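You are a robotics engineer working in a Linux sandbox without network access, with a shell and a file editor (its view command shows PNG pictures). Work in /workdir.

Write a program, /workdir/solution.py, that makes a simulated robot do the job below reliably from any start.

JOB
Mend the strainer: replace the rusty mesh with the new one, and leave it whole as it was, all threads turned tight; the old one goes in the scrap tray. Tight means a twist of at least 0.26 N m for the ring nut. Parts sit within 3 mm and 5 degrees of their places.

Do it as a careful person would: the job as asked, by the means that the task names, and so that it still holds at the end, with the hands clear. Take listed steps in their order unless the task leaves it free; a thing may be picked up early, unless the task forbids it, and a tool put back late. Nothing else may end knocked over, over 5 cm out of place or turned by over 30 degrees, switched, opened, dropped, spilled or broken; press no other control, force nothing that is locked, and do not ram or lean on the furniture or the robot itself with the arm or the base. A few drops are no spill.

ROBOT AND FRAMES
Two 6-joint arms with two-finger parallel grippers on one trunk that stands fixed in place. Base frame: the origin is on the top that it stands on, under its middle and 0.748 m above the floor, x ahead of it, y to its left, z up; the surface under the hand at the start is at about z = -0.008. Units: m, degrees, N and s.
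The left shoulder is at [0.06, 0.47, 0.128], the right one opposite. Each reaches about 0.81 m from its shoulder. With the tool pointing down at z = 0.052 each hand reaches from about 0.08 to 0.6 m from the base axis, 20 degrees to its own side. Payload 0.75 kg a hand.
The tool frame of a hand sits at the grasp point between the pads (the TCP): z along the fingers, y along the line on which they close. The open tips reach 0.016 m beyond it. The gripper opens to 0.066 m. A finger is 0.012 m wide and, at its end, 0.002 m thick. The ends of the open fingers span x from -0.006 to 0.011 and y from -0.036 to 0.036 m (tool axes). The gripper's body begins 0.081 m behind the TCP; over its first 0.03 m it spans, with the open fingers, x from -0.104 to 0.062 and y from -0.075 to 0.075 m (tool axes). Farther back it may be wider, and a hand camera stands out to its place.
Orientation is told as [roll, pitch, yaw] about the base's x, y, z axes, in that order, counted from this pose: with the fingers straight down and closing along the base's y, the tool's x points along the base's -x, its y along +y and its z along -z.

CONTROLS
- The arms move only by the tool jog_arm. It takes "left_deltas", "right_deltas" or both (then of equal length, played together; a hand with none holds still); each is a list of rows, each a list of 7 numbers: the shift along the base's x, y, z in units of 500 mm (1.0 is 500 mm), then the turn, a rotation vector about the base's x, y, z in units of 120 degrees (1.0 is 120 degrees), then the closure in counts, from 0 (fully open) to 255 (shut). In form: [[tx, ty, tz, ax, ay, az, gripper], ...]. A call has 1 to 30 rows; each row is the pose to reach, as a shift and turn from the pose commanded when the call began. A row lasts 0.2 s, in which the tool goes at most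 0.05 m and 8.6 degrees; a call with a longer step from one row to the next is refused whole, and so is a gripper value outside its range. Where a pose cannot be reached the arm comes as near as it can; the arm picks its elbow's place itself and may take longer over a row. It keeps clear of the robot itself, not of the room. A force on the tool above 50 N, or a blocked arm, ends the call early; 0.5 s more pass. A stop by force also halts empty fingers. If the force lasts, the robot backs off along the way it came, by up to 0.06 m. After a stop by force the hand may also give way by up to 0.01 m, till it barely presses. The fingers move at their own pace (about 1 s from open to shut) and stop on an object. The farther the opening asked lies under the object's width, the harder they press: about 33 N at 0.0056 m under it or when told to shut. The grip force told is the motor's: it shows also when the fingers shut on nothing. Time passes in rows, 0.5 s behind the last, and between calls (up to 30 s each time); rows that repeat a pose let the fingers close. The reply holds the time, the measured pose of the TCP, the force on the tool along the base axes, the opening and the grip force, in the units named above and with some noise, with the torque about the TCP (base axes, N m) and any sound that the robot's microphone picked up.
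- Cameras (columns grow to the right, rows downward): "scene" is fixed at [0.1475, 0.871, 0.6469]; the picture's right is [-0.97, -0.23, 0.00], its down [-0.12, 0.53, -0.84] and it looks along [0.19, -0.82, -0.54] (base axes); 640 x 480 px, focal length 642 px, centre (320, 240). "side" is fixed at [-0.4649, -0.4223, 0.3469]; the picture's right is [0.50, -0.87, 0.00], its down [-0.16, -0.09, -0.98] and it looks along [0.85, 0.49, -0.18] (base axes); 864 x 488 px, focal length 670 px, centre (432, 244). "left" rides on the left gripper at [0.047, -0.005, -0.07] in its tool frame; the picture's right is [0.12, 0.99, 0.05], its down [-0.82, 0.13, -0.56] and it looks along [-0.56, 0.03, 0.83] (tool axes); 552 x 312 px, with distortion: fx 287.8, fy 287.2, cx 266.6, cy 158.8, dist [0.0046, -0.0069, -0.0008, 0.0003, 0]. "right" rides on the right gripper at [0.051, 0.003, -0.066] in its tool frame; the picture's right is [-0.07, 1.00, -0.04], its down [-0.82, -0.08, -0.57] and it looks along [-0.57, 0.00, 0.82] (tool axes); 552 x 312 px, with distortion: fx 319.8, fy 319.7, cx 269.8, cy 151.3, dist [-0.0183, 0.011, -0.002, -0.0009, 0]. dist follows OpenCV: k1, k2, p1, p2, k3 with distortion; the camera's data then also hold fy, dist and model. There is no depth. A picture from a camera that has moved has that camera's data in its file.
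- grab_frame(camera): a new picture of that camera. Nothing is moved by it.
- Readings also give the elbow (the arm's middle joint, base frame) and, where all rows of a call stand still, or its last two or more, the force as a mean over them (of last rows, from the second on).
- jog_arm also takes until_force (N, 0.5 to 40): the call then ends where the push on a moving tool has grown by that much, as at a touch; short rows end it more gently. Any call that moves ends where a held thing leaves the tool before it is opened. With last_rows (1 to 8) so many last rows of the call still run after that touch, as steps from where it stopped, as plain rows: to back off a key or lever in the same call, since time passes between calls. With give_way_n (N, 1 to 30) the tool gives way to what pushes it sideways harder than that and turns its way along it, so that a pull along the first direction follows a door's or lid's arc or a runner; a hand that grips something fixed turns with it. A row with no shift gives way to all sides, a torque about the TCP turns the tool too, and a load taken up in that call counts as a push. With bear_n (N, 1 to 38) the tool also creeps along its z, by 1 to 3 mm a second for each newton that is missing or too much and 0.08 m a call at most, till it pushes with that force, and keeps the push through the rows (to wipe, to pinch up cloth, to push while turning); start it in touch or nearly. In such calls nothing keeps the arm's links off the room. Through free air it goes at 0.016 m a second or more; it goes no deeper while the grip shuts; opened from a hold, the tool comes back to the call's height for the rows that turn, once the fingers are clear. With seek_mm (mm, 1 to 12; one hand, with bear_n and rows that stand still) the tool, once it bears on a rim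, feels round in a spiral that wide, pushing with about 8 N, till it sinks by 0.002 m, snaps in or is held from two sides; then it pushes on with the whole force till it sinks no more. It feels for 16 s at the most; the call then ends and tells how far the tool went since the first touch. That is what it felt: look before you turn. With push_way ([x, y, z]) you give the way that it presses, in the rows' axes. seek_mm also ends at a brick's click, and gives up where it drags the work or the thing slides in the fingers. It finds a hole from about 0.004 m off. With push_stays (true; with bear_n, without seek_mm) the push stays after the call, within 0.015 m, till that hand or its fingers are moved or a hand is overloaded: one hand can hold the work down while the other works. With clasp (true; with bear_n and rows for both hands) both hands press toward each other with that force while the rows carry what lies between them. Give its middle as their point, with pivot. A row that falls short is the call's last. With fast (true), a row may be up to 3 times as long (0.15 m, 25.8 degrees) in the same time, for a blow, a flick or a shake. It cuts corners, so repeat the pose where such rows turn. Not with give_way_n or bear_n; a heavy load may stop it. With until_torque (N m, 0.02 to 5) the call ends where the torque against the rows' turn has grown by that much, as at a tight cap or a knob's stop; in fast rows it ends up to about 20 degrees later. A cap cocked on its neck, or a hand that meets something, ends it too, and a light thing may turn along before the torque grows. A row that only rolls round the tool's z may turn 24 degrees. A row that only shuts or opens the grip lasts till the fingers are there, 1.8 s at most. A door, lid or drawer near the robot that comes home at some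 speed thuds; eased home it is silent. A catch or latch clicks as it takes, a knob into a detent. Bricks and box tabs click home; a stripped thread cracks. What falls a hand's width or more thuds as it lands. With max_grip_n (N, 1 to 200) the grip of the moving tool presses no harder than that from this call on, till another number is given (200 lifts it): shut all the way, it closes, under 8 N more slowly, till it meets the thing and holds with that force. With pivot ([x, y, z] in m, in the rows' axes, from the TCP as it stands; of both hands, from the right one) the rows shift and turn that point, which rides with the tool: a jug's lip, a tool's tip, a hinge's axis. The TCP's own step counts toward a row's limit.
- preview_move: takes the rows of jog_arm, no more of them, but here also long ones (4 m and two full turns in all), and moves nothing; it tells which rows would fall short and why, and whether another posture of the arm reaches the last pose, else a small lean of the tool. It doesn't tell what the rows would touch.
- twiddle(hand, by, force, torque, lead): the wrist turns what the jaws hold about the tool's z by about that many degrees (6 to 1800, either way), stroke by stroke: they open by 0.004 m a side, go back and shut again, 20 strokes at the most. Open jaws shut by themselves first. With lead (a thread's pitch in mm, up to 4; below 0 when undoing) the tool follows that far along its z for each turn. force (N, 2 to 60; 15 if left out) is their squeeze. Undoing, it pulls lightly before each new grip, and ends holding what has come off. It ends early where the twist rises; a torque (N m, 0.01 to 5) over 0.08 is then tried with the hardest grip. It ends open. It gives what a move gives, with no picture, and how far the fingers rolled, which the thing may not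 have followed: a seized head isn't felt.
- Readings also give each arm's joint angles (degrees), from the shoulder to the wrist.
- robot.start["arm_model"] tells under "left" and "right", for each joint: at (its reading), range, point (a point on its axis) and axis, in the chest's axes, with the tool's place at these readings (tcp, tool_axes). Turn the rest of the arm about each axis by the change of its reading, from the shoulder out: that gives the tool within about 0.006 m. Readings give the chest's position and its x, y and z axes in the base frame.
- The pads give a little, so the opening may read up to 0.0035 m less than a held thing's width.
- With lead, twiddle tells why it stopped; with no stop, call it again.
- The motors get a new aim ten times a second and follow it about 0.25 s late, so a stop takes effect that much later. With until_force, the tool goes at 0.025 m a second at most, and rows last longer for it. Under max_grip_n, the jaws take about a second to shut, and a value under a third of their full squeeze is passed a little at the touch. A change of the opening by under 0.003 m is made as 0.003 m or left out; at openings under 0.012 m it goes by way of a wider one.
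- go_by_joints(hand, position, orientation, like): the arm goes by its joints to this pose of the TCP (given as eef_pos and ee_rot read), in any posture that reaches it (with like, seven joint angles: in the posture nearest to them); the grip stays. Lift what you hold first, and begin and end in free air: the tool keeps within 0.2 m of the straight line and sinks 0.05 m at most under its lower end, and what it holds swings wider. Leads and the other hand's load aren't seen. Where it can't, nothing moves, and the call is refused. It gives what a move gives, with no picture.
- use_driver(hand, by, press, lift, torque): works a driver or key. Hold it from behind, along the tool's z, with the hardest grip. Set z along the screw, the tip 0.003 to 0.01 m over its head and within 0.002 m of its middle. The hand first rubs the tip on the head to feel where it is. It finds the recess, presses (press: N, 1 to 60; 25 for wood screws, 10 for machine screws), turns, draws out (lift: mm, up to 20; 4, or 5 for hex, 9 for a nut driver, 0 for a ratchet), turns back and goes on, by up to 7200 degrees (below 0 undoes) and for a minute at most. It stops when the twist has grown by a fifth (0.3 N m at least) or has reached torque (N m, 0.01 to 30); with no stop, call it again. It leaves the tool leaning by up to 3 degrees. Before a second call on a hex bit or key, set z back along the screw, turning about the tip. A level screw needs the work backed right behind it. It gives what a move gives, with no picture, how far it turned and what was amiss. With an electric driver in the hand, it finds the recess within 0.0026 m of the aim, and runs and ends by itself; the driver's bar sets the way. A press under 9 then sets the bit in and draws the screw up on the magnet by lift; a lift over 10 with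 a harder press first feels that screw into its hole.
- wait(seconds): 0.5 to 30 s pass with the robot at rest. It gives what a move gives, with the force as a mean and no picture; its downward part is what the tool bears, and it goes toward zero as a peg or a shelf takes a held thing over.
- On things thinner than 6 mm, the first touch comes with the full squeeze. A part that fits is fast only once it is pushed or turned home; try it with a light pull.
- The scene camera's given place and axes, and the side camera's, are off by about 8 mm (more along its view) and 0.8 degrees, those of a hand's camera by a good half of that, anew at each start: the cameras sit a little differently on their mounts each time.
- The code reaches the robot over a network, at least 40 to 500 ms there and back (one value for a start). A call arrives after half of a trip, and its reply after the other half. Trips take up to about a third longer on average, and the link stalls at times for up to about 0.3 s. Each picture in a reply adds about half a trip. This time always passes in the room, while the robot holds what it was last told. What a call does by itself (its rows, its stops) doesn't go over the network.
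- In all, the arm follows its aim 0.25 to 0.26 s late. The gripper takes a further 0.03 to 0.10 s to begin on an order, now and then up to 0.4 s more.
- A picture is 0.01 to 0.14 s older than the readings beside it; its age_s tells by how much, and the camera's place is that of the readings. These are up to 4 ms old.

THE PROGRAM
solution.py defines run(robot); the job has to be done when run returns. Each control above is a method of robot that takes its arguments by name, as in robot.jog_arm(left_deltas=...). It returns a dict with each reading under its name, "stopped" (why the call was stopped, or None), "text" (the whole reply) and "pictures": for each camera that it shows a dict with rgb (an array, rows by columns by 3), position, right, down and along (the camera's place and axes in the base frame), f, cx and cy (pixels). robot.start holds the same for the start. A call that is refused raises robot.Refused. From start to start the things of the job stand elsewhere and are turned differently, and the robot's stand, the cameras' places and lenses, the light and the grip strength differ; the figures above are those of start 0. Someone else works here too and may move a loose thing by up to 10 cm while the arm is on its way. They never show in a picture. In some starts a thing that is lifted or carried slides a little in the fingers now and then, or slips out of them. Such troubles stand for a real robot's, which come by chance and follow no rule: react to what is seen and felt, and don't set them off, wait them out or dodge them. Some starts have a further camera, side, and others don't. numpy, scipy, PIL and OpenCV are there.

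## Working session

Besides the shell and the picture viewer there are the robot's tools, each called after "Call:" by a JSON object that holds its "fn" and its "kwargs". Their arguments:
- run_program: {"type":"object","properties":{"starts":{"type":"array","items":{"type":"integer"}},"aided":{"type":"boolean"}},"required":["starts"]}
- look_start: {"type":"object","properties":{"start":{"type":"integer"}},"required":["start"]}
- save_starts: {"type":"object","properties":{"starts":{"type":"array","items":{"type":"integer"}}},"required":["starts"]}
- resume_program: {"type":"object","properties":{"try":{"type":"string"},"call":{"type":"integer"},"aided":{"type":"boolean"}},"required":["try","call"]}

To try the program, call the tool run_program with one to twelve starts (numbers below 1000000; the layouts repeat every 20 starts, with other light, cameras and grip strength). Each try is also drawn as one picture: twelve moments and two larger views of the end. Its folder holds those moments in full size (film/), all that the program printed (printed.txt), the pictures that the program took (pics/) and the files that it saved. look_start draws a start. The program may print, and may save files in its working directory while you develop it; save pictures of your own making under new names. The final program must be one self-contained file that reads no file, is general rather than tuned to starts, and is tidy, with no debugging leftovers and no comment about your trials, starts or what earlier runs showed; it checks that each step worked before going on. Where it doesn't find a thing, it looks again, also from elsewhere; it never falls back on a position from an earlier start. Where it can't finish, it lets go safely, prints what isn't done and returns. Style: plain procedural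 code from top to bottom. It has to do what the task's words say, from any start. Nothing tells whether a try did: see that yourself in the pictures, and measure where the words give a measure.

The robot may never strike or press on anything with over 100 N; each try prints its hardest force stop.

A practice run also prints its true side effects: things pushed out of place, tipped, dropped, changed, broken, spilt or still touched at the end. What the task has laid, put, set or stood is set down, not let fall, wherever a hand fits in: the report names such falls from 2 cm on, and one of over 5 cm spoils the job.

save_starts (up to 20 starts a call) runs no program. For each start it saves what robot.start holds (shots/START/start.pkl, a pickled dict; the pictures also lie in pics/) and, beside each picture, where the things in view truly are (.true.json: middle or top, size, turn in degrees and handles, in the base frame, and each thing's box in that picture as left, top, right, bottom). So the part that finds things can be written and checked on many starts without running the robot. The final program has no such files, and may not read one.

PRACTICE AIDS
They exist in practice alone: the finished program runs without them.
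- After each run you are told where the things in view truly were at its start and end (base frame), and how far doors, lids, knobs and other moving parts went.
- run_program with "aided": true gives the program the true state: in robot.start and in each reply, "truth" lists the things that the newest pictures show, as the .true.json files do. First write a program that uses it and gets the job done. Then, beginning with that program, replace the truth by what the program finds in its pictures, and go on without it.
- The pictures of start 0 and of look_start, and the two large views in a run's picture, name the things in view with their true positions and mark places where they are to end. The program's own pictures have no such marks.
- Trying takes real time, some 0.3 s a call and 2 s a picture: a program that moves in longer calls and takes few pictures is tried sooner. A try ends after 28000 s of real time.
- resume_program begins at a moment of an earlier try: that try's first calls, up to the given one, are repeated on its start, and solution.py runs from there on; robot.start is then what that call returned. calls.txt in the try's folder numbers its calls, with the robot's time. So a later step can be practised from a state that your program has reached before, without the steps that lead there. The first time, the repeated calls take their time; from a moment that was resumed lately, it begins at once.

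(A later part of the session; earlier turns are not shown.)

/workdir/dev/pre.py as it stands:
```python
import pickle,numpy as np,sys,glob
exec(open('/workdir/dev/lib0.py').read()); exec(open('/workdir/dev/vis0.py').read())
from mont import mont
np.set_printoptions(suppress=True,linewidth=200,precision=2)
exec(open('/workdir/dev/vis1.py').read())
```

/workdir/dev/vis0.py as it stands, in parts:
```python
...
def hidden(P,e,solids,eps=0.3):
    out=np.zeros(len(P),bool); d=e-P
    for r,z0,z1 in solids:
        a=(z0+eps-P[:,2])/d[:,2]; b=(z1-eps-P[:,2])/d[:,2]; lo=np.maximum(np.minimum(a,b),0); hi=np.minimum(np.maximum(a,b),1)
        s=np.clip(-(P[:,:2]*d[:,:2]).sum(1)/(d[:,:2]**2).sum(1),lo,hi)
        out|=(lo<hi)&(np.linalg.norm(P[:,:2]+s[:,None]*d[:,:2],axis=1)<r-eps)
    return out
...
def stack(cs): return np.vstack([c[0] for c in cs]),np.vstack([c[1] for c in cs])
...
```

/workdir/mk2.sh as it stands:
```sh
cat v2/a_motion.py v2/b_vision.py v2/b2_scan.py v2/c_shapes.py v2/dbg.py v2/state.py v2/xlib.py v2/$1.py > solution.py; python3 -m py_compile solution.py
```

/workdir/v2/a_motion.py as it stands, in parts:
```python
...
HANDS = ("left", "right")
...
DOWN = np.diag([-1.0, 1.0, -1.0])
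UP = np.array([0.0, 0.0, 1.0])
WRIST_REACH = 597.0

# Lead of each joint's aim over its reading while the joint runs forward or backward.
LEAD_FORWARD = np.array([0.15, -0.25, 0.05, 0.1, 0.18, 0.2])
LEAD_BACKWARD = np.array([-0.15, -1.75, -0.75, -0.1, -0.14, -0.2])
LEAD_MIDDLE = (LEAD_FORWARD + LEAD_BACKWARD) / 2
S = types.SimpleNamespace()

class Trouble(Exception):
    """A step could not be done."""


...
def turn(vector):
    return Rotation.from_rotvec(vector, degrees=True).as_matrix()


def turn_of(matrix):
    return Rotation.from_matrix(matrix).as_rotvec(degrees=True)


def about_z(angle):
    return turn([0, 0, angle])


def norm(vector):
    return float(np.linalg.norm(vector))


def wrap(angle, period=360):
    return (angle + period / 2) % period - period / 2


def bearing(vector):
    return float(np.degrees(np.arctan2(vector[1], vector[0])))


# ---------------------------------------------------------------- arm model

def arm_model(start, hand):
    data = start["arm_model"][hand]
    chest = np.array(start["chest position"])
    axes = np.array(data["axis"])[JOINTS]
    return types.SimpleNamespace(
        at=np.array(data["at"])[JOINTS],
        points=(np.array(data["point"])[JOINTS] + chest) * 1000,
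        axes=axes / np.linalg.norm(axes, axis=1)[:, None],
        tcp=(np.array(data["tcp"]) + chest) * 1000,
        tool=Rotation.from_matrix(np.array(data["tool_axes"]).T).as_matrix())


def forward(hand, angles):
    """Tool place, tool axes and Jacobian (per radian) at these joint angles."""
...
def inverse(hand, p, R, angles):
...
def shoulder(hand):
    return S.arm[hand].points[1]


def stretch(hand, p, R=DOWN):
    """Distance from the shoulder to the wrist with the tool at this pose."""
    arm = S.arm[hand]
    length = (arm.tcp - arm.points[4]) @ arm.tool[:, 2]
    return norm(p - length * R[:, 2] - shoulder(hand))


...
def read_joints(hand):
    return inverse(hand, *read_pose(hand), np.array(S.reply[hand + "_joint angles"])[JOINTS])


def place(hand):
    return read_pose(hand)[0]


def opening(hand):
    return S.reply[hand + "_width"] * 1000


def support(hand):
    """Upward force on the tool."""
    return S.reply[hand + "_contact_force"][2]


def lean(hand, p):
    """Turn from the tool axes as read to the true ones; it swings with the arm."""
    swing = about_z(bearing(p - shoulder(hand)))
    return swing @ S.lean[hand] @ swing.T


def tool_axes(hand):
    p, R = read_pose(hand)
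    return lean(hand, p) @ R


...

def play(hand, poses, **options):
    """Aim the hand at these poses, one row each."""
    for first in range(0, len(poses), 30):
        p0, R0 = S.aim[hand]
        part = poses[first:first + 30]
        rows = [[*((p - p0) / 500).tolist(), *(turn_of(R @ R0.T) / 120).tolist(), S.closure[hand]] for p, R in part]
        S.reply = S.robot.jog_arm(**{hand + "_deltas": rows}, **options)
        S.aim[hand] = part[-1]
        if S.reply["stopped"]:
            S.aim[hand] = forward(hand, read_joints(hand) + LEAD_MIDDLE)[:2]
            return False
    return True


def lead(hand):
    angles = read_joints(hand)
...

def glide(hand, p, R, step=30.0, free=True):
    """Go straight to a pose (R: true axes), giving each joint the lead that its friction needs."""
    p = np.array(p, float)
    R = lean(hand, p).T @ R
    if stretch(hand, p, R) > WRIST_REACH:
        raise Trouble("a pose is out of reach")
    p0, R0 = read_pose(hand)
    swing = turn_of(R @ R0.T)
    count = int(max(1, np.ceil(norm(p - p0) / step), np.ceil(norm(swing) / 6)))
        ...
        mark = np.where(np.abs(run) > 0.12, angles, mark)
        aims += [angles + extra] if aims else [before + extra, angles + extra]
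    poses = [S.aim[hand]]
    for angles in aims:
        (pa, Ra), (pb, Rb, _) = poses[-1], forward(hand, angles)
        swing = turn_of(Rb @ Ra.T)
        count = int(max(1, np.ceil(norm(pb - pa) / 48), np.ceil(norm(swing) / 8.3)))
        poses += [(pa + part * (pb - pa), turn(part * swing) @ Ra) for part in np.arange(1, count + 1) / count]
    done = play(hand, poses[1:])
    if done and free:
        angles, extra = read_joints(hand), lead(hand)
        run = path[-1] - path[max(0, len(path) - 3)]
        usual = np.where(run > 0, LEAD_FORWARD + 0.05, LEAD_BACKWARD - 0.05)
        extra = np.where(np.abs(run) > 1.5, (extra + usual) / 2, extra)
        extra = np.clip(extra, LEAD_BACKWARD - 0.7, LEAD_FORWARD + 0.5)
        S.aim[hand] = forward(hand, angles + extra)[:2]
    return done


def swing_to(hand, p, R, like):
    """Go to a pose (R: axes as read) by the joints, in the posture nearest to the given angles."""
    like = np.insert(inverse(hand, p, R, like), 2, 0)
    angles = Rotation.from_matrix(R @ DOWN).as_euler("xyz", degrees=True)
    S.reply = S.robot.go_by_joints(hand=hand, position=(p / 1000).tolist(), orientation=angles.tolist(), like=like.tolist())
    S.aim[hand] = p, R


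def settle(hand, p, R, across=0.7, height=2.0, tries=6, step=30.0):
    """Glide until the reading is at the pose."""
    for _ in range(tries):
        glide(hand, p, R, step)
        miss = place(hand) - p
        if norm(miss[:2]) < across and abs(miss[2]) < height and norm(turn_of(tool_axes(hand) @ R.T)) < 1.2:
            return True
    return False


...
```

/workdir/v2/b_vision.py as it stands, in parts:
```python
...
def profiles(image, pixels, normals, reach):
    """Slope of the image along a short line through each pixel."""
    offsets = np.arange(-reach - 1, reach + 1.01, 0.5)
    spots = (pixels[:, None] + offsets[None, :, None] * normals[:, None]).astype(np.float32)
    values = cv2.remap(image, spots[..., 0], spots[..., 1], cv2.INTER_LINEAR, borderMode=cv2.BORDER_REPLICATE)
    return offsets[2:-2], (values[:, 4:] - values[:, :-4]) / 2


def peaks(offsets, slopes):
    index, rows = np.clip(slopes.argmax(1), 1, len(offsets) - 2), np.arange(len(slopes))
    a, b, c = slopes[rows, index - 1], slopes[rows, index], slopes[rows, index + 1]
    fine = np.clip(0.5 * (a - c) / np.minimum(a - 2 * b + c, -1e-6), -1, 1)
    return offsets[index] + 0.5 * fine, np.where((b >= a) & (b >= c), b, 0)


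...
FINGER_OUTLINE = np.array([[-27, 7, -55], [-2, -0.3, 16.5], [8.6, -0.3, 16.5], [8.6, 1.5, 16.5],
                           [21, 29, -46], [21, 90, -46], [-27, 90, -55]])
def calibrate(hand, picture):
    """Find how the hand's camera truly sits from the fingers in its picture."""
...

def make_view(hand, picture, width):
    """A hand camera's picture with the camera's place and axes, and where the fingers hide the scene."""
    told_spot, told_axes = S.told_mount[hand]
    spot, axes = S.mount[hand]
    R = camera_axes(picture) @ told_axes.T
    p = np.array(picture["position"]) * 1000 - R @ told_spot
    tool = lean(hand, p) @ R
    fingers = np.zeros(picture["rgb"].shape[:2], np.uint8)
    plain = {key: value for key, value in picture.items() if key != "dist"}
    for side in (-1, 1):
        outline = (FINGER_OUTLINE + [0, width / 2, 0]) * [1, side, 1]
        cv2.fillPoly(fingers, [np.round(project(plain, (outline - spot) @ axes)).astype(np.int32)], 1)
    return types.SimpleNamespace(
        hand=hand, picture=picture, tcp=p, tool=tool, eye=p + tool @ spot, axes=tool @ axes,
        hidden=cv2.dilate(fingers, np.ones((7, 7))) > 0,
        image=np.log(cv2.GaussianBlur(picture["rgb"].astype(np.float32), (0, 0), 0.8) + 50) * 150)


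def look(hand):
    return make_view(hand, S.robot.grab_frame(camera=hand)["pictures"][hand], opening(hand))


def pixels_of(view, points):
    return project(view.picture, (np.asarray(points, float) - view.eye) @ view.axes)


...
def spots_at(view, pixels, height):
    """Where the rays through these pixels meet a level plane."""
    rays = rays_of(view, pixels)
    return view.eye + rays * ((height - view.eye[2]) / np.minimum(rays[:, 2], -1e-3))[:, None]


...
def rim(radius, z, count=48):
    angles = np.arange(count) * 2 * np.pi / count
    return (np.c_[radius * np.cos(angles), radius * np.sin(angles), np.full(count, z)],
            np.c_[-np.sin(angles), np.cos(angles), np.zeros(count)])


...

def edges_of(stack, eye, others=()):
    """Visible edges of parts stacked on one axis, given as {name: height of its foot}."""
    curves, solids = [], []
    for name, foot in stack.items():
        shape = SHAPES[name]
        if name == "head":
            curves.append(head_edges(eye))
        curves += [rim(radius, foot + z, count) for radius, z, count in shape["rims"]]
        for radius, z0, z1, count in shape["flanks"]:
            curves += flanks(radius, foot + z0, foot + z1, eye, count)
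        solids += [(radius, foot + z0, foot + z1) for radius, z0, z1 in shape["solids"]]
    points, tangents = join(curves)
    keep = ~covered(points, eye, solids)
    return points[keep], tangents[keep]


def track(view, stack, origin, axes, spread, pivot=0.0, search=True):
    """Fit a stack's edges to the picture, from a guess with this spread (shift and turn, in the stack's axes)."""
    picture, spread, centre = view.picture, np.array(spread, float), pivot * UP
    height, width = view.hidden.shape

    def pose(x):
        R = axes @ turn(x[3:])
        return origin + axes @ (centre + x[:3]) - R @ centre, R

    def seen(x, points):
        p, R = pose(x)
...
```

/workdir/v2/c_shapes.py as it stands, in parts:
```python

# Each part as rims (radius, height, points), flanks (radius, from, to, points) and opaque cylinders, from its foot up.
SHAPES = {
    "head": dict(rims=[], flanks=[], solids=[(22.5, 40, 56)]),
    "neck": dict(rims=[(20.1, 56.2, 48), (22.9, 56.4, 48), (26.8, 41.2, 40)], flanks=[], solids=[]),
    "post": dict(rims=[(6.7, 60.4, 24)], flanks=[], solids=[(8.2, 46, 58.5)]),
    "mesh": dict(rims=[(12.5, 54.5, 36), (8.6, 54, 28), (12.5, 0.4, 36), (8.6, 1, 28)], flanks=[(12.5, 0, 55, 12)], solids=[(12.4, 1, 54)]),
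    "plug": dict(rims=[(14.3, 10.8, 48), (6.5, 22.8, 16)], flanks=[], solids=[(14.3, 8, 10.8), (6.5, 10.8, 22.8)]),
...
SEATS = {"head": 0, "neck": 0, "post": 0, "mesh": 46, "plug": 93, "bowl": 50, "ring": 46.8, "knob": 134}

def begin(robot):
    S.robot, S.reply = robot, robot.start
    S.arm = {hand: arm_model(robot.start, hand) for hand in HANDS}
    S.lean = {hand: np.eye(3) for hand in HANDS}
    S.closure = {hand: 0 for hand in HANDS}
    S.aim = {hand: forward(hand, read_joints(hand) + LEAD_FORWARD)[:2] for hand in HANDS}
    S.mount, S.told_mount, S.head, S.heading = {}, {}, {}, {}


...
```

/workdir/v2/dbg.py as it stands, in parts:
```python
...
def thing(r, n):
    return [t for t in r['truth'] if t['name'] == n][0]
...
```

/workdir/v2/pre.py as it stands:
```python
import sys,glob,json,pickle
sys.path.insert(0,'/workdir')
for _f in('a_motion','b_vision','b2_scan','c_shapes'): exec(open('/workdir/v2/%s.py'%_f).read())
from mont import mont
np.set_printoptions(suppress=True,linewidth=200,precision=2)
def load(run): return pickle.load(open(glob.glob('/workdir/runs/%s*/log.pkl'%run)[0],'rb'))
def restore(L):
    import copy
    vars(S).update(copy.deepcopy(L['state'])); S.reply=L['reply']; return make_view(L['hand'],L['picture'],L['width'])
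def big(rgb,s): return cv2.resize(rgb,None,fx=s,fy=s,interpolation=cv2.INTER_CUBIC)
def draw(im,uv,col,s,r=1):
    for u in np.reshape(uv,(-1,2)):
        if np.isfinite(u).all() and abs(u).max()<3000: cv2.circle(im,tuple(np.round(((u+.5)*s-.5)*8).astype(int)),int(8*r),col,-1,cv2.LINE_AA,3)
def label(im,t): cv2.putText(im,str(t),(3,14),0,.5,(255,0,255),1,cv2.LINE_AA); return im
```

```bash
cd /workdir; cp -r v2 v3; cd v3; rm x*.py state.py; sed -i 's#/v2/#/v3/#; s/c_shapes.)/c_shapes'"'"','"'"'d_room'"'"','"'"'e_find'"'"','"'"'f_handle'"'"','"'"'g_job'"'"')/' pre.py; head -3 pre.py
python3 - <<'EOF'
import re
s=open('a_motion.py').read()
s=s[:s.index('def swing_to')]+s[s.index('def settle'):]
s=s.replace('''class Trouble(Exception):
    """A step could not be done."""
''','''class Trouble(Exception):
    """A step went wrong."""
''')
s=s.replace('''# ---------------------------------------------------------------- arm model''','''def turn_onto(a, b):
    """The shortest turn that takes one direction to another."""
    axis = np.cross(a, b)
    return turn(axis * np.degrees(np.arctan2(norm(axis), a @ b)) / max(norm(axis), 1e-9))


def posture(yaw, tilt=0.0):
    """Tool axes: fingers down, tilted forward toward the yaw, with the camera behind them."""
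    return about_z(yaw) @ turn([0, -tilt, 0]) @ DOWN


def yaw_of(R):
    return bearing(R[:, 1]) - 90


# ---------------------------------------------------------------- arm model''')
s=s.replace('''def stretch(''','''def outward(hand, p):
    return bearing(p - shoulder(hand))


def stretch(''').replace("about_z(bearing(p - shoulder(hand)))","about_z(outward(hand, p))")
s=s.replace('''def lean(hand''','''def twist(hand):
    """Torque on the tool, anticlockwise seen from above."""
    return S.reply[hand + "_ft_torque"][2]


def wrist(hand):
    """How far the wrist is rolled from its middle, anticlockwise seen from above."""
    angles = read_joints(hand)
    return angles[5] * np.sign(forward(hand, angles)[2][5, 5])


def lean(hand''')
s=s.replace('def glide(hand, p, R, step=30.0, free=True):','def glide(hand, p, R, step=30.0):')
s=s.replace('''def play(hand, poses, **options):
    """Aim the hand at these poses, one row each."""''','''def play(hand, poses):
    """Aim the hand at these poses, one row each."""''').replace('rows}, **options)','rows})').replace('''            return False
    return True


def lead''','''            raise Trouble("the %s arm was stopped: %s" % (hand, S.reply["stopped"]))


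def lead''')
a=s.index('    done = play(hand, poses[1:])'); b=s.index('def settle')
s=s[:a]+'''    play(hand, poses[1:])
    angles, extra = read_joints(hand), lead(hand)
    run = path[-1] - path[max(0, len(path) - 3)]
    usual = np.where(run > 0, LEAD_FORWARD + 0.05, LEAD_BACKWARD - 0.05)
    extra = np.where(np.abs(run) > 1.5, (extra + usual) / 2, extra)
    S.aim[hand] = forward(hand, angles + np.clip(extra, LEAD_BACKWARD - 0.7, LEAD_FORWARD + 0.5))[:2]


'''+s[b:]
s=s[:s.index('def settle')]+'''def settle(hand, p, R, across=0.7, height=1.5, tries=4, step=12.0):
    """Glide until the reading is at the pose."""
    for _ in range(tries):
        miss = place(hand) - p
        if norm(miss[:2]) < across and abs(miss[2]) < height and norm(turn_of(tool_axes(hand) @ R.T)) < 1.2:
            return
        glide(hand, p, R, step)


def creep(hand, p, R, loaded):
    """One short step toward a pose; under load the shoulder and elbow keep what they push with."""
    angles, extra = read_joints(hand), lead(hand)
    run = inverse(hand, p, lean(hand, p).T @ R, angles) - angles
    fresh = np.where(run > 0.08, np.clip(extra, LEAD_FORWARD, LEAD_FORWARD + 0.6), extra)
    fresh = np.where(run < -0.08, np.clip(extra, LEAD_BACKWARD - 0.6, LEAD_BACKWARD), fresh)
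    if loaded:
        fresh[1:3] = extra[1:3]
    play(hand, [forward(hand, angles + run + fresh)[:2]] * 2)


def feel(hand, p, R, force, step=2.0):
    """Creep straight up or down to a place; tells whether this force held the tool back before it."""
    way = np.sign(p[2] - place(hand)[2])
    for _ in range(int(abs(p[2] - place(hand)[2]) / step + force / 2 + 8)):
        height = place(hand)[2]
        creep(hand, np.r_[p[:2], height + way * step], R, loaded=-way * support(hand) > 5)
        if way * (place(hand)[2] - p[2]) > 0:
            return False
        if -way * support(hand) > force + 8 * max(0, way * (place(hand)[2] - height) - 0.6):
            break
    return True


def nudge(hand, rise=0.0, rows=2):
    """Raise or lower the aim, whatever the tool meets."""
    p, R = S.aim[hand]
    play(hand, [(p + rise * UP, R)] * rows)


def slacken(hand):
    """Put every joint's aim in the middle of its friction band."""
    play(hand, [forward(hand, read_joints(hand) + LEAD_MIDDLE)[:2]] * 2)


def grip(hand, width):
    S.closure[hand] = int(round(255 * (1 - width / WIDE)))
    nudge(hand)
    return opening(hand)


def roll(hand, angle, step=20.0, rise=0.0):
    """Turn the wrist alone; positive is anticlockwise seen from above."""
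    p, R = S.aim[hand]
    count = int(max(1, np.ceil(abs(angle) / step)))
    play(hand, [(p + part * rise * UP, turn(-R[:, 2] * angle * part) @ R) for part in np.arange(1, count + 1) / count])
'''
s=s.replace('WRIST_REACH = 597.0','WRIST_REACH = 597.0\nWIDE = 66.0')
open('a_motion.py','w').write(s)

s=open('b_vision.py').read()
s=s.replace('def edges_of(stack, eye, others=()):','def edges_of(stack, eye):')
a=s.index('    return types.SimpleNamespace(\n        hand=hand'); b=s.index('def look')
s=s[:a]+'''    rgb, hidden = picture["rgb"].astype(np.float32), cv2.dilate(fingers, np.ones((7, 7))) > 0
    image = np.log(cv2.GaussianBlur(rgb, (0, 0), 0.8) + 50) * 150
    return types.SimpleNamespace(
        hand=hand, picture=picture, tcp=p, tool=tool, eye=p + tool @ spot, axes=tool @ axes, hidden=hidden,
        image=image, edges=edge_maps(image), tints=tints_of(picture) - S.white[hand])


'''+s[b:]
s=s.replace('''def make_view''','''def tints_of(picture):
    """Red over green, green over blue and lightness, as logarithms."""
    red, green, blue = np.moveaxis(np.log(cv2.GaussianBlur(picture["rgb"].astype(np.float32), (0, 0), 1.5) + 8), 2, 0)
    return np.array([red - green, green - blue, np.minimum(np.minimum(red, green), blue)])


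def white_of(picture):
    """The tint of the lightest part of a picture, which is the white table."""
    tints = tints_of(picture)
    return np.median(tints[:, tints[2] >= np.percentile(tints[2], 92)], axis=1)[:, None, None]


COLOURS = {
    "red": lambda warm, yellow, light: (warm > 0.3) & (yellow < 0.45 * warm),
    "rust": lambda warm, yellow, light: (warm > 0.13) & (yellow > 0),
    "blue": lambda warm, yellow, light: yellow < -0.1,
    "white": lambda warm, yellow, light: (np.hypot(warm, yellow) < 0.13) & (light > -1.1),
    "yellow": lambda warm, yellow, light: (yellow > 0.15) & (np.abs(warm - 0.04) < 0.12 + 0.1 * yellow),
    "board": lambda warm, yellow, light: np.hypot(warm + 0.24, yellow - 0.12) < 0.15,
    "clear": lambda warm, yellow, light: warm < 0.2,
}


def coloured(view, colour):
    return COLOURS[colour](*view.tints) & ~view.hidden


def edge_maps(image):
    """How much of an edge each pixel is, for eight directions of the edge's normal."""
    gx, gy = [cv2.Sobel(image, cv2.CV_32F, *order, scale=1 / 8) for order in ((1, 0), (0, 1))]
    slopes = np.array([np.linalg.norm(gx * np.cos(a) + gy * np.sin(a), axis=2) for a in np.arange(8) * np.pi / 8], np.float32)
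    merit = slopes / (slopes + 8)
    return np.array([cv2.GaussianBlur(layer, (0, 0), 1.0) for layer in merit - np.roll(merit, 4, axis=0)])


def lookup(image, pixels, along=None):
    """Values at these pixels, 0 outside the picture; edge maps also need the way that each edge runs."""
    height, width = image.shape[-2:]
    u, v = np.round(pixels[..., 0]).astype(int), np.round(pixels[..., 1]).astype(int)
    index = np.clip(v, 0, height - 1), np.clip(u, 0, width - 1)
    if along is not None:
        index = np.round(np.arctan2(along[:, 0], -along[:, 1]) * 8 / np.pi).astype(int) % 8, *index
    return image[index] * ((u >= 0) & (u < width) & (v >= 0) & (v < height))


def make_view''')
s=s.replace('''def track(view, stack, origin, axes, spread, pivot=0.0, search=True):''','''def outline(view, stack, origin, axes):
    """A placed stack's edge points, their pixels and the way that each edge runs in the picture."""
    points, tangents = edges_of(stack, (view.eye - origin) @ axes)
    points = points @ axes.T + origin
    pixels = pixels_of(view, points)
    along = pixels_of(view, points + 0.05 * tangents @ axes.T) - pixels
    return points, pixels, along / (np.linalg.norm(along, axis=1)[:, None] + 1e-12)


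def judge(view, stack, origin, axes):
    """A placed stack with a score for how well the picture bears it out."""
    _, pixels, along = outline(view, stack, origin, axes)
    seen = lookup(~view.hidden, pixels)
    score = (lookup(view.edges, pixels, along) * seen).sum() / max(seen.sum(), 0.3 * len(seen))
    return types.SimpleNamespace(origin=origin, axes=axes, score=float(score), seen=float(seen.mean()))


def track(view, stack, origin, axes, spread, pivot=0.0):''')
a=s.index('    picture, spread, centre = view.picture')
s=s[:a]+'''    spread, centre = np.array(spread, float), pivot * UP

    def pose(x):
        R = axes @ turn(x[3:])
        return origin + axes @ (centre + x[:3]) - R @ centre, R

    def measure(x, reach):
        p, R = pose(x)
        points, pixels, along = outline(view, stack, p, R)
        keep = lookup(~view.hidden, pixels)
        keep[0] |= not keep.any()
        points, pixels, along = (points[keep] - p) @ R, pixels[keep], along[keep]
        normals = along[:, ::-1] * [1, -1]
        lines = [profiles(view.image, pixels + side * along, normals, reach) for side in (-1.2, 0, 1.2)]
        moved = [pixels_of(view, points @ R.T + p) for p, R in map(pose, x + np.eye(6) / 100)]
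        return lines[0][0], np.linalg.norm(sum(slopes for _, slopes in lines) / 3, axis=2), ((moved - pixels) * normals).sum(2).T * 100

    offsets, slopes, J = measure(np.zeros(6), 45)
    merit = slopes / (slopes + 12)
    merit -= cv2.blur(merit, (25, 1))
    random, trials, rows = np.random.default_rng(0), np.zeros((1, 6)), np.arange(len(J))
    for count, blur, scale in ((6000, 5, 1), (3000, 3.6, 0.4), (2000, 2.4, 0.16), (1500, 1.6, 0.064)):
        soft = cv2.GaussianBlur(merit, (0, 1), sigmaX=blur, sigmaY=0.01)
        trials = trials[random.integers(len(trials), size=count)] + random.normal(size=(count, 6)) * spread * scale
        index = np.clip(np.round((trials @ J.T - offsets[0]) * 2).astype(int), 0, len(offsets) - 1)
        score = soft[rows, index].mean(1) - 0.001 * ((trials / spread) ** 2).sum(1)
        trials = trials[np.argsort(-score)[:count // 100]]
    x = trials[0]
    for reach in (3, 2.5, 2, 1.5):
        offsets, slopes, J = measure(x, reach)
        offset, strength = peaks(offsets, slopes)
        step, scale = np.zeros(6), reach / 4
        for _ in range(4):
            miss = J @ step - offset
            weight = (strength > 4) * strength / (strength + 8) / (scale ** 2 + miss ** 2) / 2
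            step -= np.linalg.solve(J.T @ (J * weight[:, None]) + np.diag(spread ** -2), J.T @ (weight * miss) + (x + step) / spread ** 2)
        x = x + step
    return judge(view, stack, *pose(x))


def scan(view, stack, origin, axes, reach, plane=np.eye(3)[:, :2]):
    """Score the places of a stack on a plane round a guess; gives (score, origin, axes) for each tile of it."""
    edges, results = view.edges * ~view.hidden, []
    tile = float(np.clip(norm(origin - view.eye) / 6, 20, 45))
    count = int(np.ceil(reach / tile - 0.5))
    for shift in tile * (np.argwhere(np.ones((2 * count + 1,) * 2)) - count):
        p = origin + plane @ shift
        distance = (p - view.eye) @ view.axes[:, 2]
        if norm(shift) > reach + tile / 2 or not 40 < distance < 520 or norm((p - view.eye) @ view.axes[:, :2] * [1, 1.5]) > 1.5 * distance:
            continue
        points, pixels, along = outline(view, stack, p, axes)
        side = int(np.clip(tile * view.picture["f"] / distance / 1.5, 4, 40))
        steps = (np.argwhere(np.ones((side, side))) + 0.5) / side - 0.5
        J = np.array([pixels_of(view, points + way * tile / 2) - pixels_of(view, points - way * tile / 2) for way in plane.T])
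        score = lookup(edges, pixels + np.tensordot(steps, J, 1), along).mean(1)
        results.append((float(score.max()), p + tile * plane @ steps[score.argmax()], axes))
    return results
'''
s=s.replace("cv2.dilate(fingers, np.ones((7, 7))) > 0","cv2.dilate(fingers, np.ones((7, 7)), borderType=cv2.BORDER_CONSTANT, borderValue=1) > 0")
s=s.replace('''    rgb, hidden = picture["rgb"].astype(np.float32), cv2''','''    hidden = cv2''').replace("cv2.GaussianBlur(rgb, (0, 0), 0.8)",'cv2.GaussianBlur(picture["rgb"].astype(np.float32), (0, 0), 0.8)')
s=s.replace('''        outline = (FINGER_OUTLINE + [0, width / 2, 0]) * [1, side, 1]''','''        corners = (FINGER_OUTLINE + [0, width / 2, 0]) * [1, side, 1]''').replace("(outline - spot)","(corners - spot)")
open('b_vision.py','w').write(s)
s=open('c_shapes.py').read()
s=s[:s.index('\n\ndef begin')]+'''

def part(shape, colour, radius, height, hold, width, gape, riders=None):
    """hold: height of the grip over the foot; width: opening that holds it; gape: opening that passes it."""
    return types.SimpleNamespace(shape=shape, colour=colour, radius=radius, height=height, hold=hold, width=width,
                                 gape=gape, stack={shape: 0, **(riders or {})})


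PARTS = {
    "knob": part("knob", "red", 24, 16, 18.5, 46.8, WIDE),
    "bowl": part("bowl", "clear", 29, 96, 70, 38.1, WIDE, {"ring": 0}),
    "plug": part("plug", "blue", 15, 23, 27.5, 13.6, 40),
    "old mesh": part("mesh", "rust", 13, 55, 40, 23.4, 48),
    "new mesh": part("mesh", "white", 13, 55, 40, 23.4, 48),
}
'''
s=s.replace('\n\n# Each part as rims','\n\n# ---------------------------------------------------------------- the parts\n\n# Each shape as rims')
open('c_shapes.py','w').write(s)
EOF
rm b2_scan.py; sed -i "s/'b2_scan',//" pre.py
cat > d_room.py <<'EOF'


# ---------------------------------------------------------------- getting about

# The hand as boxes in the tool's axes: x from and to, half width beyond the half opening or in all, height over the TCP.
FINGER_BOXES = [(-12, 14, 12, -16), (-22, 20, 28, 5), (-30, 24, 38, 35)]
BODY_BOXES = [(25, 66, 25, 58), (-104, 62, 75, 81)]
MAST_RADIUS, MAST_FOOT_RADIUS, MAST_FOOT_HEIGHT = 22, 52, 100


def floor(hand):
    return S.head[hand][2] if hand in S.head else 0.0


def obstacles(hand, but=()):
    """What is known to stand about, as upright cylinders (place, radius, top)."""
    found = [(np.zeros(3), MAST_FOOT_RADIUS, MAST_FOOT_HEIGHT)]
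    found += [(p, PARTS[name].radius, p[2] + PARTS[name].height) for name, p in S.loose.items() if name not in but]
    if S.tray is not None and "tray" not in but:
        found.append((S.tray, 70, S.tray[2] + 18))
    if S.head and "head" not in but:
        seer = hand if hand in S.head else next(iter(S.head))
        head, pipe = S.head[seer], about_z(S.heading[seer])[:, 0]
        top = max(foot + z for name, foot in S.stack.items() for _, _, z in SHAPES[name]["solids"])
        found += [(head, 29, head[2] + top), *[(head + side * 48 * pipe, 20, head[2] + 42) for side in (-1, 1)]]
    return found


def clearance(p, yaw, gape, others):
    """The least gap between the hand and these obstacles."""
    boxes = [(x0, x1, half + gape / 2, z) for x0, x1, half, z in FINGER_BOXES] + BODY_BOXES
    gaps = [100.0]
    for spot, radius, top in [*others, (np.zeros(3), MAST_RADIUS, 1000)]:
        x, y, _ = (spot - p) @ posture(yaw)
        gaps += [max(np.hypot(max(x0 - x, x - x1, 0), max(abs(y) - half, 0)) - radius, p[2] + z - top) for x0, x1, half, z in boxes]
    return min(gaps)


def stance(hand, p, gape, tilt=0.0, but=()):
    """The tool axes that leave the hand most room at this place."""
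    others = obstacles(hand, but)

    def merit(offset):
        yaw = outward(hand, p) + offset
        short = max(0, stretch(hand, p + 35 * UP, posture(yaw, tilt)) - WRIST_REACH + 10)
        return min(clearance(p, yaw, gape, others), 25) - 5 * short - abs(offset) / 30

    return posture(outward(hand, p) + max(range(-105, 106, 15), key=merit), tilt)


def tilt_for(hand, p):
    """The least tilt at which the hand reaches this place."""
    for tilt in range(0, 46, 2):
        if stretch(hand, p, lean(hand, p).T @ posture(outward(hand, p), tilt)) < WRIST_REACH - 12:
            return tilt
    raise Trouble("the %s hand does not reach that far" % hand)


def drawn_in(hand, p, R):
    """This place, or the nearest one toward the shoulder that the hand reaches."""
    way = about_z(outward(hand, p))[:, 0]
    while stretch(hand, p, lean(hand, p).T @ R) > WRIST_REACH - 5:
        p = p - 3 * way
    return p


def held_pose(hand):
    p, R = place(hand), tool_axes(hand)
    return p + R @ S.held[hand].origin, R @ S.held[hand].axes


def hull(stack, origin, axes):
    """Points round the ends of a placed stack's solids."""
    rims = [rim(radius, foot + z, 16)[0] for name, foot in stack.items() for radius, *ends in SHAPES[name]["solids"] for z in ends]
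    return np.vstack(rims) @ axes.T + origin


def safe_height(hand, a, b):
    """The height at which the hand and its load pass over all that stands between two places."""
    hang, held = 16.0, S.held[hand]
    if held:
        hang = max(hang, place(hand)[2] - hull(held.stack, *held_pose(hand))[:, 2].min())
    height, way = floor(hand) + PARTS["new mesh"].height + hang, (b - a)[:2]
    for spot, radius, top in obstacles(hand):
        gap = norm((spot - a)[:2] - way * np.clip((spot - a)[:2] @ way / max(way @ way, 1e-6), 0, 1)) - radius
        if gap < 135:
            height = max(height, top + hang if gap < 70 else top - 55)
    return height + 16


def travel(hand, p, R):
    """Go to a pose over the top of everything."""
    p0, R0 = place(hand), tool_axes(hand)
    swing = wrap(yaw_of(R) - outward(hand, p)) - wrap(yaw_of(R0) - outward(hand, p0)) + outward(hand, p) - outward(hand, p0)
    if norm((p - p0)[:2]) > 15 or abs(swing) > 20:
        height = safe_height(hand, p0, p)
        a, b = [drawn_in(hand, np.r_[q[:2], max(height, q[2])], Q) for q, Q in ((p0, R0), (p, R))]
        if a[2] > p0[2] + 4:
            glide(hand, a, R0, 15)
        if abs(swing) > 150:
            between = posture(yaw_of(R0) + swing / 2)
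            glide(hand, drawn_in(hand, (a + b) / 2, between), between)
        glide(hand, b, R)
        if norm(b - p) < 1:
            return
    glide(hand, p, R, 15)


def withdraw(hand):
    """Move the hand out of the other's way."""
    p = shoulder(hand) * [1, 0.7, 0] + [150, 0, 240]
    travel(hand, p, posture(outward(hand, p)))
EOF
cat > e_find.py <<'EOF'


# ---------------------------------------------------------------- finding things

SEEN = 0.16


def lose(hand):
    """Note that the held part has left the fingers."""
    held, S.held[hand] = S.held[hand], None
    S.last_seen[held.name] = np.r_[place(hand)[:2], floor(hand)]
    raise Trouble("the %s has left the fingers" % held.name)


def watch(hand):
    """Take a picture; if the hand holds a part, note how that now sits and leave it out of the view."""
    view, held = look(hand), S.held[hand]
    if held:
        if opening(hand) < 5:
            lose(hand)
        guess = view.tcp + view.tool @ held.origin, view.tool @ held.axes
        pivot = -held.origin @ held.axes[:, 2]
        near, far = [track(view, held.stack, *guess, spread, pivot) for spread in ((1, 0.7, 1, 0.7, 1.5, 0.01), (4, 1, 5, 2, 9, 0.01))]
        fit = far if far.score > near.score + 0.04 else near
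        held.origin, held.axes = view.tool.T @ (fit.origin - view.tcp), view.tool.T @ fit.axes
        shadow = np.zeros(view.hidden.shape, np.uint8)
        cv2.fillConvexPoly(shadow, cv2.convexHull(pixels_of(view, hull(held.stack, fit.origin, fit.axes)).astype(np.int32)), 1)
        view.hidden |= cv2.dilate(shadow, np.ones((9, 9))) > 0
    return view


def gaze(hand, spot, height, yaw=None):
    """Look at a spot from this far above it, past the fingers and what they hold."""
    yaw = outward(hand, spot) if yaw is None else yaw
    back, side = 0.4 * height - 20, 0.42 * (height + 68) if S.held[hand] else 0
    p = max((spot + about_z(yaw) @ [-back, way * side, height] for way in (-1, 1)),
            key=lambda q: min(norm(q[:2]), 200) - stretch(hand, q) / 4)
    p[:2] *= max(1, 155 / norm(p[:2]))
    for _ in range(2):
        p[2] = max(p[2], safe_height(hand, p, p))
        p = drawn_in(hand, p, posture(yaw))
    travel(hand, p, posture(yaw))
    return watch(hand)


def search(hand, near, height, detect, what):
    """Look at a place, then from higher up all round it, until a picture shows the thing."""
    first = outward(hand, near) + 180
    spots = [near + about_z(first + angle)[:, 0] * radius
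             for radius, count in ((0, 1), (100, 5), (190, 8)) for angle in np.arange(count) * 360 / count]
    for spot, above in [(near, height)] + [(spot, 235 - near[2]) for spot in spots if -30 < spot[0] < 450]:
        found = detect(gaze(hand, spot, above))
        if found is not None:
            return found
    raise Trouble("the %s is nowhere to be seen" % what)


def best_fit(view, stack, places, spread, pivot, accept=lambda fit: True):
    """The best of the scanned places that a close fit bears out, if any."""
    places = sorted(places, key=lambda entry: -entry[0])[:8]
    fits = [track(view, stack, origin, axes, spread, pivot) for score, origin, axes in places if score > SEEN * 0.6]
    return max((fit for fit in fits if fit.score > SEEN and fit.seen > 0.6 and accept(fit)), key=lambda fit: fit.score, default=None)


def colour_share(view, name, fit):
    """How much of a placed part has the part's colour."""
    kind = PARTS[name]
    points = np.vstack([rim(0.6 * kind.radius, z * kind.height, 8)[0] for z in (0.3, 0.45, 0.6)])
    pixels = pixels_of(view, points @ fit.axes.T + fit.origin)
    return lookup(coloured(view, kind.colour), pixels).sum() / max(lookup(~view.hidden, pixels).sum(), 6)


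def detect_part(view, name, near, reach):
    """A loose part near a place, standing or, if it is a mesh, lying."""
    kind, ground = PARTS[name], np.r_[near[:2], floor(view.hand)]

    def accept(fit):
        return colour_share(view, name, fit) > 0.6 and not any(norm((fit.origin - p)[:2]) < 20 for p in S.mirages)

    places = scan(view, kind.stack, ground, np.eye(3), reach)
    fits = [best_fit(view, kind.stack, places, (2, 2, 3, 1, 1, 0.01), kind.height / 2, accept)]
    if kind.shape == "mesh" and not (fits[0] and fits[0].score > 2 * SEEN):
        poses = [about_z(yaw) @ turn([0, 90, 0]) for yaw in range(0, 180, 12)]
        places = [entry for axes in poses for entry in scan(view, kind.stack, ground + 8 * UP - 27 * axes[:, 2], axes, reach)]
        fits.append(best_fit(view, kind.stack, places, (4, 2, 2, 4, 1, 0.01), kind.height / 2, accept))
    return max(filter(None, fits), key=lambda fit: fit.score, default=None)


def find_part(hand, name):
    """Search for a loose part and make sure of it from close by."""
    S.loose.pop(name, None)
    S.mirages = []

    def detect(view):
        near = S.last_seen.get(name, view.tcp)
        fit = detect_part(view, name, near, 45) or detect_part(view, name, spots_at(view, [270, 110], floor(hand))[0], view.eye[2])
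        if fit and view.tcp[2] - floor(hand) > PARTS[name].height + 100:
            middle = fit.origin + fit.axes[:, 2] * PARTS[name].height / 2
            distant, fit = fit, detect_part(gaze(hand, middle, 100), name, middle, 45)
            S.mirages += [] if fit else [distant.origin]
        return fit

    known = name in S.last_seen
    near = S.last_seen[name] if known else S.head[hand] + [-55, -70, 0]
    fit = search(hand, near, PARTS[name].height + 70 if known else 235, detect, name)
    middle = fit.origin + fit.axes[:, 2] * PARTS[name].height / 2
    S.loose[name] = S.last_seen[name] = np.r_[middle[:2], floor(hand)]
    return fit


def note_head(view, fit):
    """Take over the head's place and, as the head stands upright, the lean of the hand."""
    hand, level = view.hand, turn_onto(fit.axes[:, 2], UP)
    swing = about_z(outward(hand, view.tcp))
    S.lean[hand] = swing.T @ level @ swing @ S.lean[hand]
    S.head[hand] = view.tcp + level @ (fit.origin - view.tcp)
    S.heading[hand] = bearing(fit.axes[:, 0])
    view.tool, view.axes, view.eye = level @ view.tool, level @ view.axes, view.tcp + level @ (view.eye - view.tcp)


def sight_head(view, spread=(2.5, 2.5, 1.5, 0.3, 0.3, 2.5)):
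    """Refresh the head's place from a picture in which it should be about where it was."""
    fit = track(view, S.stack, S.head[view.hand], about_z(S.heading[view.hand]), spread, 60)
    if fit.score < SEEN:
        raise Trouble("the strainer is not where it was")
    note_head(view, fit)


def detect_head(view):
    """The strainer anywhere in a picture: by its knob, or else by its round parts."""
    hand = view.hand
    if "knob" in S.stack:
        _, _, sizes, middles = cv2.connectedComponentsWithStats(coloured(view, "red").astype(np.uint8))
        spots = spots_at(view, middles, floor(hand) + 146)
        areas = sizes[:, 4] * (((spots - view.eye) @ view.axes[:, 2]) / view.picture["f"]) ** 2
        feet, pivot, spread = spots[(areas > 800) & (areas < 4000) & (sizes[:, 4] > 400)] - 146 * UP, 146, (8, 8, 8, 3, 3, 5)
    else:
        round_parts = {name: foot for name, foot in S.stack.items() if name != "head"}
        places = sorted(scan(view, round_parts, S.head[hand], np.eye(3), 160), key=lambda entry: -entry[0])
        feet, pivot, spread = [origin for _, origin, _ in places[:3]], 60, (3, 3, 4, 1.5, 1.5, 5)
    fits = [track(view, S.stack, foot, about_z(heading), spread, pivot) for foot in feet[:4] for heading in range(-180, 0, 15)]
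    return best_fit(view, S.stack, [(fit.score, fit.origin, fit.axes) for fit in fits], (3, 3, 3, 1, 1, 2), pivot)


def find_head(hand):
    """Get a good look at the strainer, searching for it if need be."""
    def detect(view):
        fit = detect_head(view)
        if fit:
            note_head(view, fit)
        return fit

    for _ in range(3):
        if hand in S.head:
            view = gaze(hand, S.head[hand] + 60 * UP, 150 if "bowl" in S.stack else 115)
            fit = track(view, S.stack, S.head[hand], about_z(S.heading[hand]), (6, 6, 5, 1.3, 1.3, 5), 60)
            if fit.score > SEEN and fit.seen > 0.4:
                note_head(view, fit)
                sight_head(view)
                return view
        near = S.head.get(hand, next(iter(S.head.values()), np.array([210.0, 30, 0])))
        search(hand, near + 60 * UP, 180, detect, "strainer")
    raise Trouble("the strainer cannot be made out")


def gauge(view, shape):
    """How a part sits on the head: its fit, the height of its foot and its slant."""
    head, foot = S.head[view.hand], S.stack.get(shape, SEATS[shape])
    fit = track(view, {shape: 0}, head + foot * UP, np.eye(3), (0.3, 0.3, 3, 1, 1, 0.01), 5)
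    return fit, fit.origin[2] - head[2], norm(turn_of(turn_onto(fit.axes[:, 2], UP)))


CELL, CELLS = 5.0, 141


def cells_round(middle):
    """The cells of a level map round a place."""
    steps = (np.arange(CELLS) - CELLS // 2) * CELL
    return middle + np.stack([*np.meshgrid(steps, steps, indexing="ij"), np.zeros((CELLS, CELLS))], -1)


def detect_tray(view):
    """The middle of the tray's floor: a yellow patch of its size with the board round it."""
    cells = cells_round(np.r_[view.tcp[:2], floor(view.hand) + 12])
    pixels = pixels_of(view, cells)
    yellow, board, seen = [lookup(mask, pixels).astype(np.float32) for mask in (coloured(view, "yellow"), coloured(view, "board"), ~view.hidden)]
    radius = np.hypot(*np.mgrid[-19:20, -19:20]) * CELL
    disc, border = radius < 58, (radius > 76) & (radius < 95)
    score = cv2.filter2D(2 * yellow - seen, -1, disc / disc.sum())
    score *= cv2.filter2D(board - 0.3 * seen - yellow, -1, border / border.sum()) > 0
    best = np.unravel_index(score.argmax(), score.shape)
    return cells[best] - 8 * UP if score[best] > 0.55 else None


def find_tray(hand):
    near = S.head[hand] + [80, -170, 0] if S.tray is None else S.tray
    S.tray = search(hand, near, 220, detect_tray, "scrap tray")


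def free_spot(hand, name, apart):
    """A bare place on the board for a part, at least this far from the head."""
    head = S.head[hand]
    cells, free = cells_round(head), np.zeros((CELLS, CELLS), bool)
    p = np.r_[head[:2], max(head[2] + 210, safe_height(hand, head, head))]
    travel(hand, drawn_in(hand, p, DOWN), posture(outward(hand, head)))
    slacken(hand)
    for angle in (0, 50, 100, 150):
        roll(hand, -np.sign(outward(hand, head)) * angle - wrist(hand))
        view = watch(hand)
        free |= lookup(cv2.medianBlur(coloured(view, "board").astype(np.uint8), 5), pixels_of(view, cells)) > 0
    roll(hand, -outward(hand, head) - wrist(hand))
    room = cv2.distanceTransform(free.astype(np.uint8), cv2.DIST_L2, 5) * CELL
    for spot, radius, _ in obstacles(hand):
        room = np.minimum(room, np.linalg.norm((cells - spot)[..., :2], axis=2) - radius)
    away, out = [np.linalg.norm((cells - spot)[..., :2], axis=2) for spot in (head, shoulder(hand))]
    merit = np.where((away > apart) & (out > 260) & (out < 535), np.minimum(room, 70) - away / 15, -np.inf)
    best = np.unravel_index(merit.argmax(), merit.shape)
    if room[best] < PARTS[name].radius + 12:
        raise Trouble("there is no room to put the %s down" % name)
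    return cells[best]
EOF
cat > f_handle.py <<'EOF'
EOF
cat > g_job.py <<'EOF'
def begin(robot):
    S.robot, S.reply = robot, robot.start
    S.arm = {hand: arm_model(robot.start, hand) for hand in HANDS}
    S.lean = {hand: np.eye(3) for hand in HANDS}
    S.closure, S.held = dict.fromkeys(HANDS, 0), dict.fromkeys(HANDS)
    S.aim = {hand: forward(hand, read_joints(hand) + LEAD_FORWARD)[:2] for hand in HANDS}
    S.white = {hand: white_of(robot.start["pictures"][hand]) for hand in HANDS}
    S.mount, S.told_mount, S.head, S.heading, S.loose, S.last_seen = {}, {}, {}, {}, {}, {}
    S.stack = {name: SEATS[name] for name in ("head", "ring", "bowl", "knob")}
    S.tray, S.mirages = None, []
    for hand in HANDS:
        calibrate(hand, robot.start["pictures"][hand])
EOF
cat > /tmp/t.py <<'EOF'
exec(open('/workdir/v3/pre.py').read())
import time
for n in (41,42,43,46,48,49,52,53,54,55,56,59)[int(sys.argv[1])::2]:
    L=load('021_start%d'%n); T={}
    for l in L:
        for t in l['truth']: T[t['name']]=t
    foot=lambda k:np.r_[T[k]['centre'][:2],T[k]['foot_top_z'][0]]*1000
    S.white={l['hand']:white_of(l['picture']) for l in L[:2]}; S.stack={name: SEATS[name] for name in ("head", "ring", "bowl", "knob")}; S.mirages=[]
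    for i,l in enumerate(L):
        v=restore(l); t=time.time(); f=detect_head(v); s='%d %d '%(n,i)
        if f: s+='head %.2f %.2f d%.0f '%(f.score,f.seen,norm(f.origin-foot('strainer head')))
        p=detect_tray(v)
        if p is not None: s+='tray d%.0f '%norm((p-foot('scrap tray'))[:2])
        f=detect_part(v,'new mesh',spots_at(v,[270,110],0)[0],v.eye[2])
        vis='new mesh' in T and lookup(~v.hidden,pixels_of(v,np.array(T['new mesh']['centre'])*1000))
        if f: s+='mesh %.2f %.2f %s d%.0f '%(f.score,f.seen,'up' if f.axes[2,2]>.5 else 'lying',norm((f.origin+27*f.axes[:,2]-foot('new mesh'))[:2]) if 'new mesh' in T else 999)
        print(s,'VIS' if vis else '','%.0fs'%(time.time()-t))
EOF
export OMP_NUM_THREADS=1; python3 /tmp/t.py 0 > /tmp/o0 2>&1 & python3 /tmp/t.py 1 > /tmp/o1 2>&1; wait; cat /tmp/o0 /tmp/o1 | sort -n
```

```text
import sys,glob,json,pickle
sys.path.insert(0,'/workdir')
for _f in('a_motion','b_vision','b2_scan','c_shapes','d_room','e_find','f_handle','g_job'): exec(open('/workdir/v3/%s.py'%_f).read())
41 0 tray d54 mesh 0.26 0.72 lying d177  VIS 3s
41 1 head 0.28 1.00 d6 tray d13 mesh 0.23 1.00 up d26  VIS 5s
41 2 mesh 0.21 1.00 lying d386  VIS 3s
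41 3 tray d39 mesh 0.29 1.00 up d28  VIS 3s
41 4 tray d40 mesh 0.29 1.00 up d29  VIS 3s
41 5 head 0.33 0.96 d6 tray d20 mesh 0.42 0.93 lying d236  VIS 5s
41 6 mesh 0.26 0.96 lying d478   4s
41 7 mesh 0.25 1.00 lying d236   4s
42 0 tray d14 mesh 0.26 1.00 lying d483  VIS 4s
42 1 head 0.20 0.95 d22 mesh 0.35 1.00 up d20  VIS 2s
42 2 tray d18 mesh 0.25 1.00 lying d197   3s
42 3 head 0.26 1.00 d18 tray d13 mesh 0.42 0.70 lying d391  VIS 4s
42 4 tray d29 mesh 0.35 1.00 up d10  VIS 0s
42 5 head 0.31 1.00 d14 mesh 0.39 0.77 lying d160  VIS 4s
42 6 head 0.30 0.91 d14 mesh 0.25 1.00 lying d314  VIS 4s
42 7 tray d31   3s
43 0 tray d7 mesh 0.26 1.00 lying d119  VIS 4s
43 1 head 0.24 1.00 d9 mesh 0.32 1.00 up d1  VIS 2s
43 2 mesh 0.41 1.00 lying d385   4s
43 3 mesh 0.29 1.00 up d13  VIS 4s
43 4 tray d24 mesh 0.35 1.00 up d12  VIS 0s
43 5 head 0.29 1.00 d6 tray d11 mesh 0.36 1.00 up d4  VIS 2s
43 6 head 0.33 0.66 d9 mesh 0.30 0.79 lying d74   4s
43 7 head 0.36 0.93 d6 mesh 0.36 1.00 up d6  VIS 1s
46 0 tray d29 mesh 0.40 0.69 lying d362  VIS 3s
46 1 head 0.26 1.00 d12 mesh 0.32 1.00 up d11  VIS 2s
46 2 tray d25 mesh 0.22 1.00 lying d172   3s
46 3 tray d21 mesh 0.32 0.92 lying d203  VIS 3s
46 4 tray d19 mesh 0.33 1.00 up d18  VIS 0s
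46 5 head 0.31 0.86 d8 tray d16 mesh 0.20 0.86 lying d96   5s
46 6 mesh 0.34 0.75 lying d293   4s
46 7 mesh 0.26 1.00 lying d364  VIS 4s
48 0 tray d23 mesh 0.38 0.79 lying d407  VIS 3s
48 1 head 0.24 1.00 d19 mesh 0.23 1.00 up d13  VIS 4s
48 2 head 0.27 0.70 d18 tray d14 mesh 0.33 1.00 up d10  VIS 1s
48 3 head 0.26 1.00 d24 tray d16 mesh 0.32 1.00 up d13  VIS 2s
48 4 head 0.26 0.74 d21 tray d14 mesh 0.21 1.00 lying d431   4s
48 5 head 0.34 1.00 d14 mesh 0.24 1.00 lying d145   4s
48 6 head 0.33 0.84 d16 mesh 0.33 0.78 up d6  VIS 1s
48 7 tray d15 mesh 0.41 0.75 up d4  VIS 1s
49 0 tray d10 mesh 0.35 1.00 lying d264   3s
49 1 head 0.23 1.00 d17 mesh 0.46 0.69 lying d451   4s
49 2 tray d3 mesh 0.26 1.00 lying d18  VIS 3s
49 3 head 0.23 1.00 d18 tray d13 mesh 0.38 0.77 lying d389  VIS 4s
49 4 head 0.27 0.89 d13 tray d13 mesh 0.34 1.00 lying d310   4s
49 5 head 0.29 1.00 d11 tray d37   4s
49 6 mesh 0.17 1.00 up d244   3s
49 7 head 0.34 0.82 d12 tray d27 mesh 0.31 1.00 lying d212   4s
52 0 head 0.17 1.00 d33 tray d38 mesh 0.21 1.00 lying d434   4s
52 1 head 0.24 0.84 d10 mesh 0.45 0.66 lying d449   5s
52 2 tray d22 mesh 0.24 1.00 lying d35  VIS 3s
52 3 head 0.24 0.82 d22 tray d20  VIS 4s
52 4 tray d15 mesh 0.22 1.00 lying d254   3s
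52 5 head 0.31 1.00 d7 tray d31   5s
52 6 head 0.32 0.66 d6 mesh 0.27 1.00 lying d357   5s
52 7 head 0.34 0.83 d7 mesh 0.21 1.00 lying d168   5s
53 0 tray d66 mesh 0.28 1.00 lying d599  VIS 3s
53 1 head 0.24 0.77 d12 mesh 0.30 1.00 lying d348   4s
53 2 tray d39 mesh 0.22 1.00 lying d176   3s
53 3 tray d41 mesh 0.19 1.00 lying d477   4s
53 4 tray d33   4s
53 5 head 0.30 0.94 d6   4s
53 6 mesh 0.23 1.00 lying d166   4s
53 7 mesh 0.32 1.00 up d2  VIS 4s
54 0 head 0.23 0.93 d18 mesh 0.26 1.00 up d16  VIS 4s
54 1 head 0.17 0.95 d13 mesh 0.24 1.00 up d17  VIS 5s
54 2 head 0.29 0.93 d13 mesh 0.25 1.00 up d12  VIS 5s
54 3 head 0.24 1.00 d16 tray d30 mesh 0.27 1.00 up d13  VIS 5s
54 4 tray d16 mesh 0.35 1.00 up d12  VIS 0s
54 5 head 0.32 1.00 d10 mesh 0.33 0.81 lying d69   4s
54 6 head 0.32 0.82 d10 mesh 0.29 0.99 up d8  VIS 4s
54 7 head 0.30 0.79 d9 tray d7 mesh 0.38 0.73 up d7  VIS 1s
55 0 head 0.21 1.00 d14 tray d5 mesh 0.34 1.00 up d8  VIS 2s
55 1 head 0.23 1.00 d17 mesh 0.26 1.00 lying d441  VIS 4s
55 2 head 0.25 0.66 d10 mesh 0.19 1.00 lying d227   4s
55 3 head 0.26 0.95 d10 tray d1   4s
55 4 head 0.29 0.94 d8 tray d10   4s
56 0 tray d25  VIS 4s
56 1 head 0.27 1.00 d8 mesh 0.25 1.00 up d11  VIS 5s
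56 2 tray d20 mesh 0.41 1.00 lying d386   4s
56 3 tray d24 mesh 0.31 1.00 lying d64  VIS 4s
56 4 tray d17 mesh 0.23 1.00 lying d261  VIS 4s
56 5 head 0.31 1.00 d5 tray d31  VIS 4s
56 6 head 0.24 0.60 d4 mesh 0.33 1.00 lying d373   4s
56 7 head 0.32 0.83 d5 mesh 0.39 0.72 lying d372  VIS 4s
59 0 head 0.22 1.00 d17 tray d14 mesh 0.32 1.00 up d15  VIS 2s
59 1 head 0.20 1.00 d34 mesh 0.22 1.00 up d44  VIS 4s
59 2 head 0.29 0.81 d15 mesh 0.43 1.00 up d13  VIS 1s
59 3 head 0.24 1.00 d19 tray d23 mesh 0.38 1.00 up d17  VIS 2s
59 4 tray d21 mesh 0.37 1.00 up d18  VIS 0s
59 5 head 0.34 0.85 d15 mesh 0.34 1.00 lying d172   5s
59 6 mesh 0.43 1.00 up d12  VIS 1s
59 7 head 0.27 0.61 d16 tray d22 mesh 0.40 1.00 up d13  VIS 1s
```

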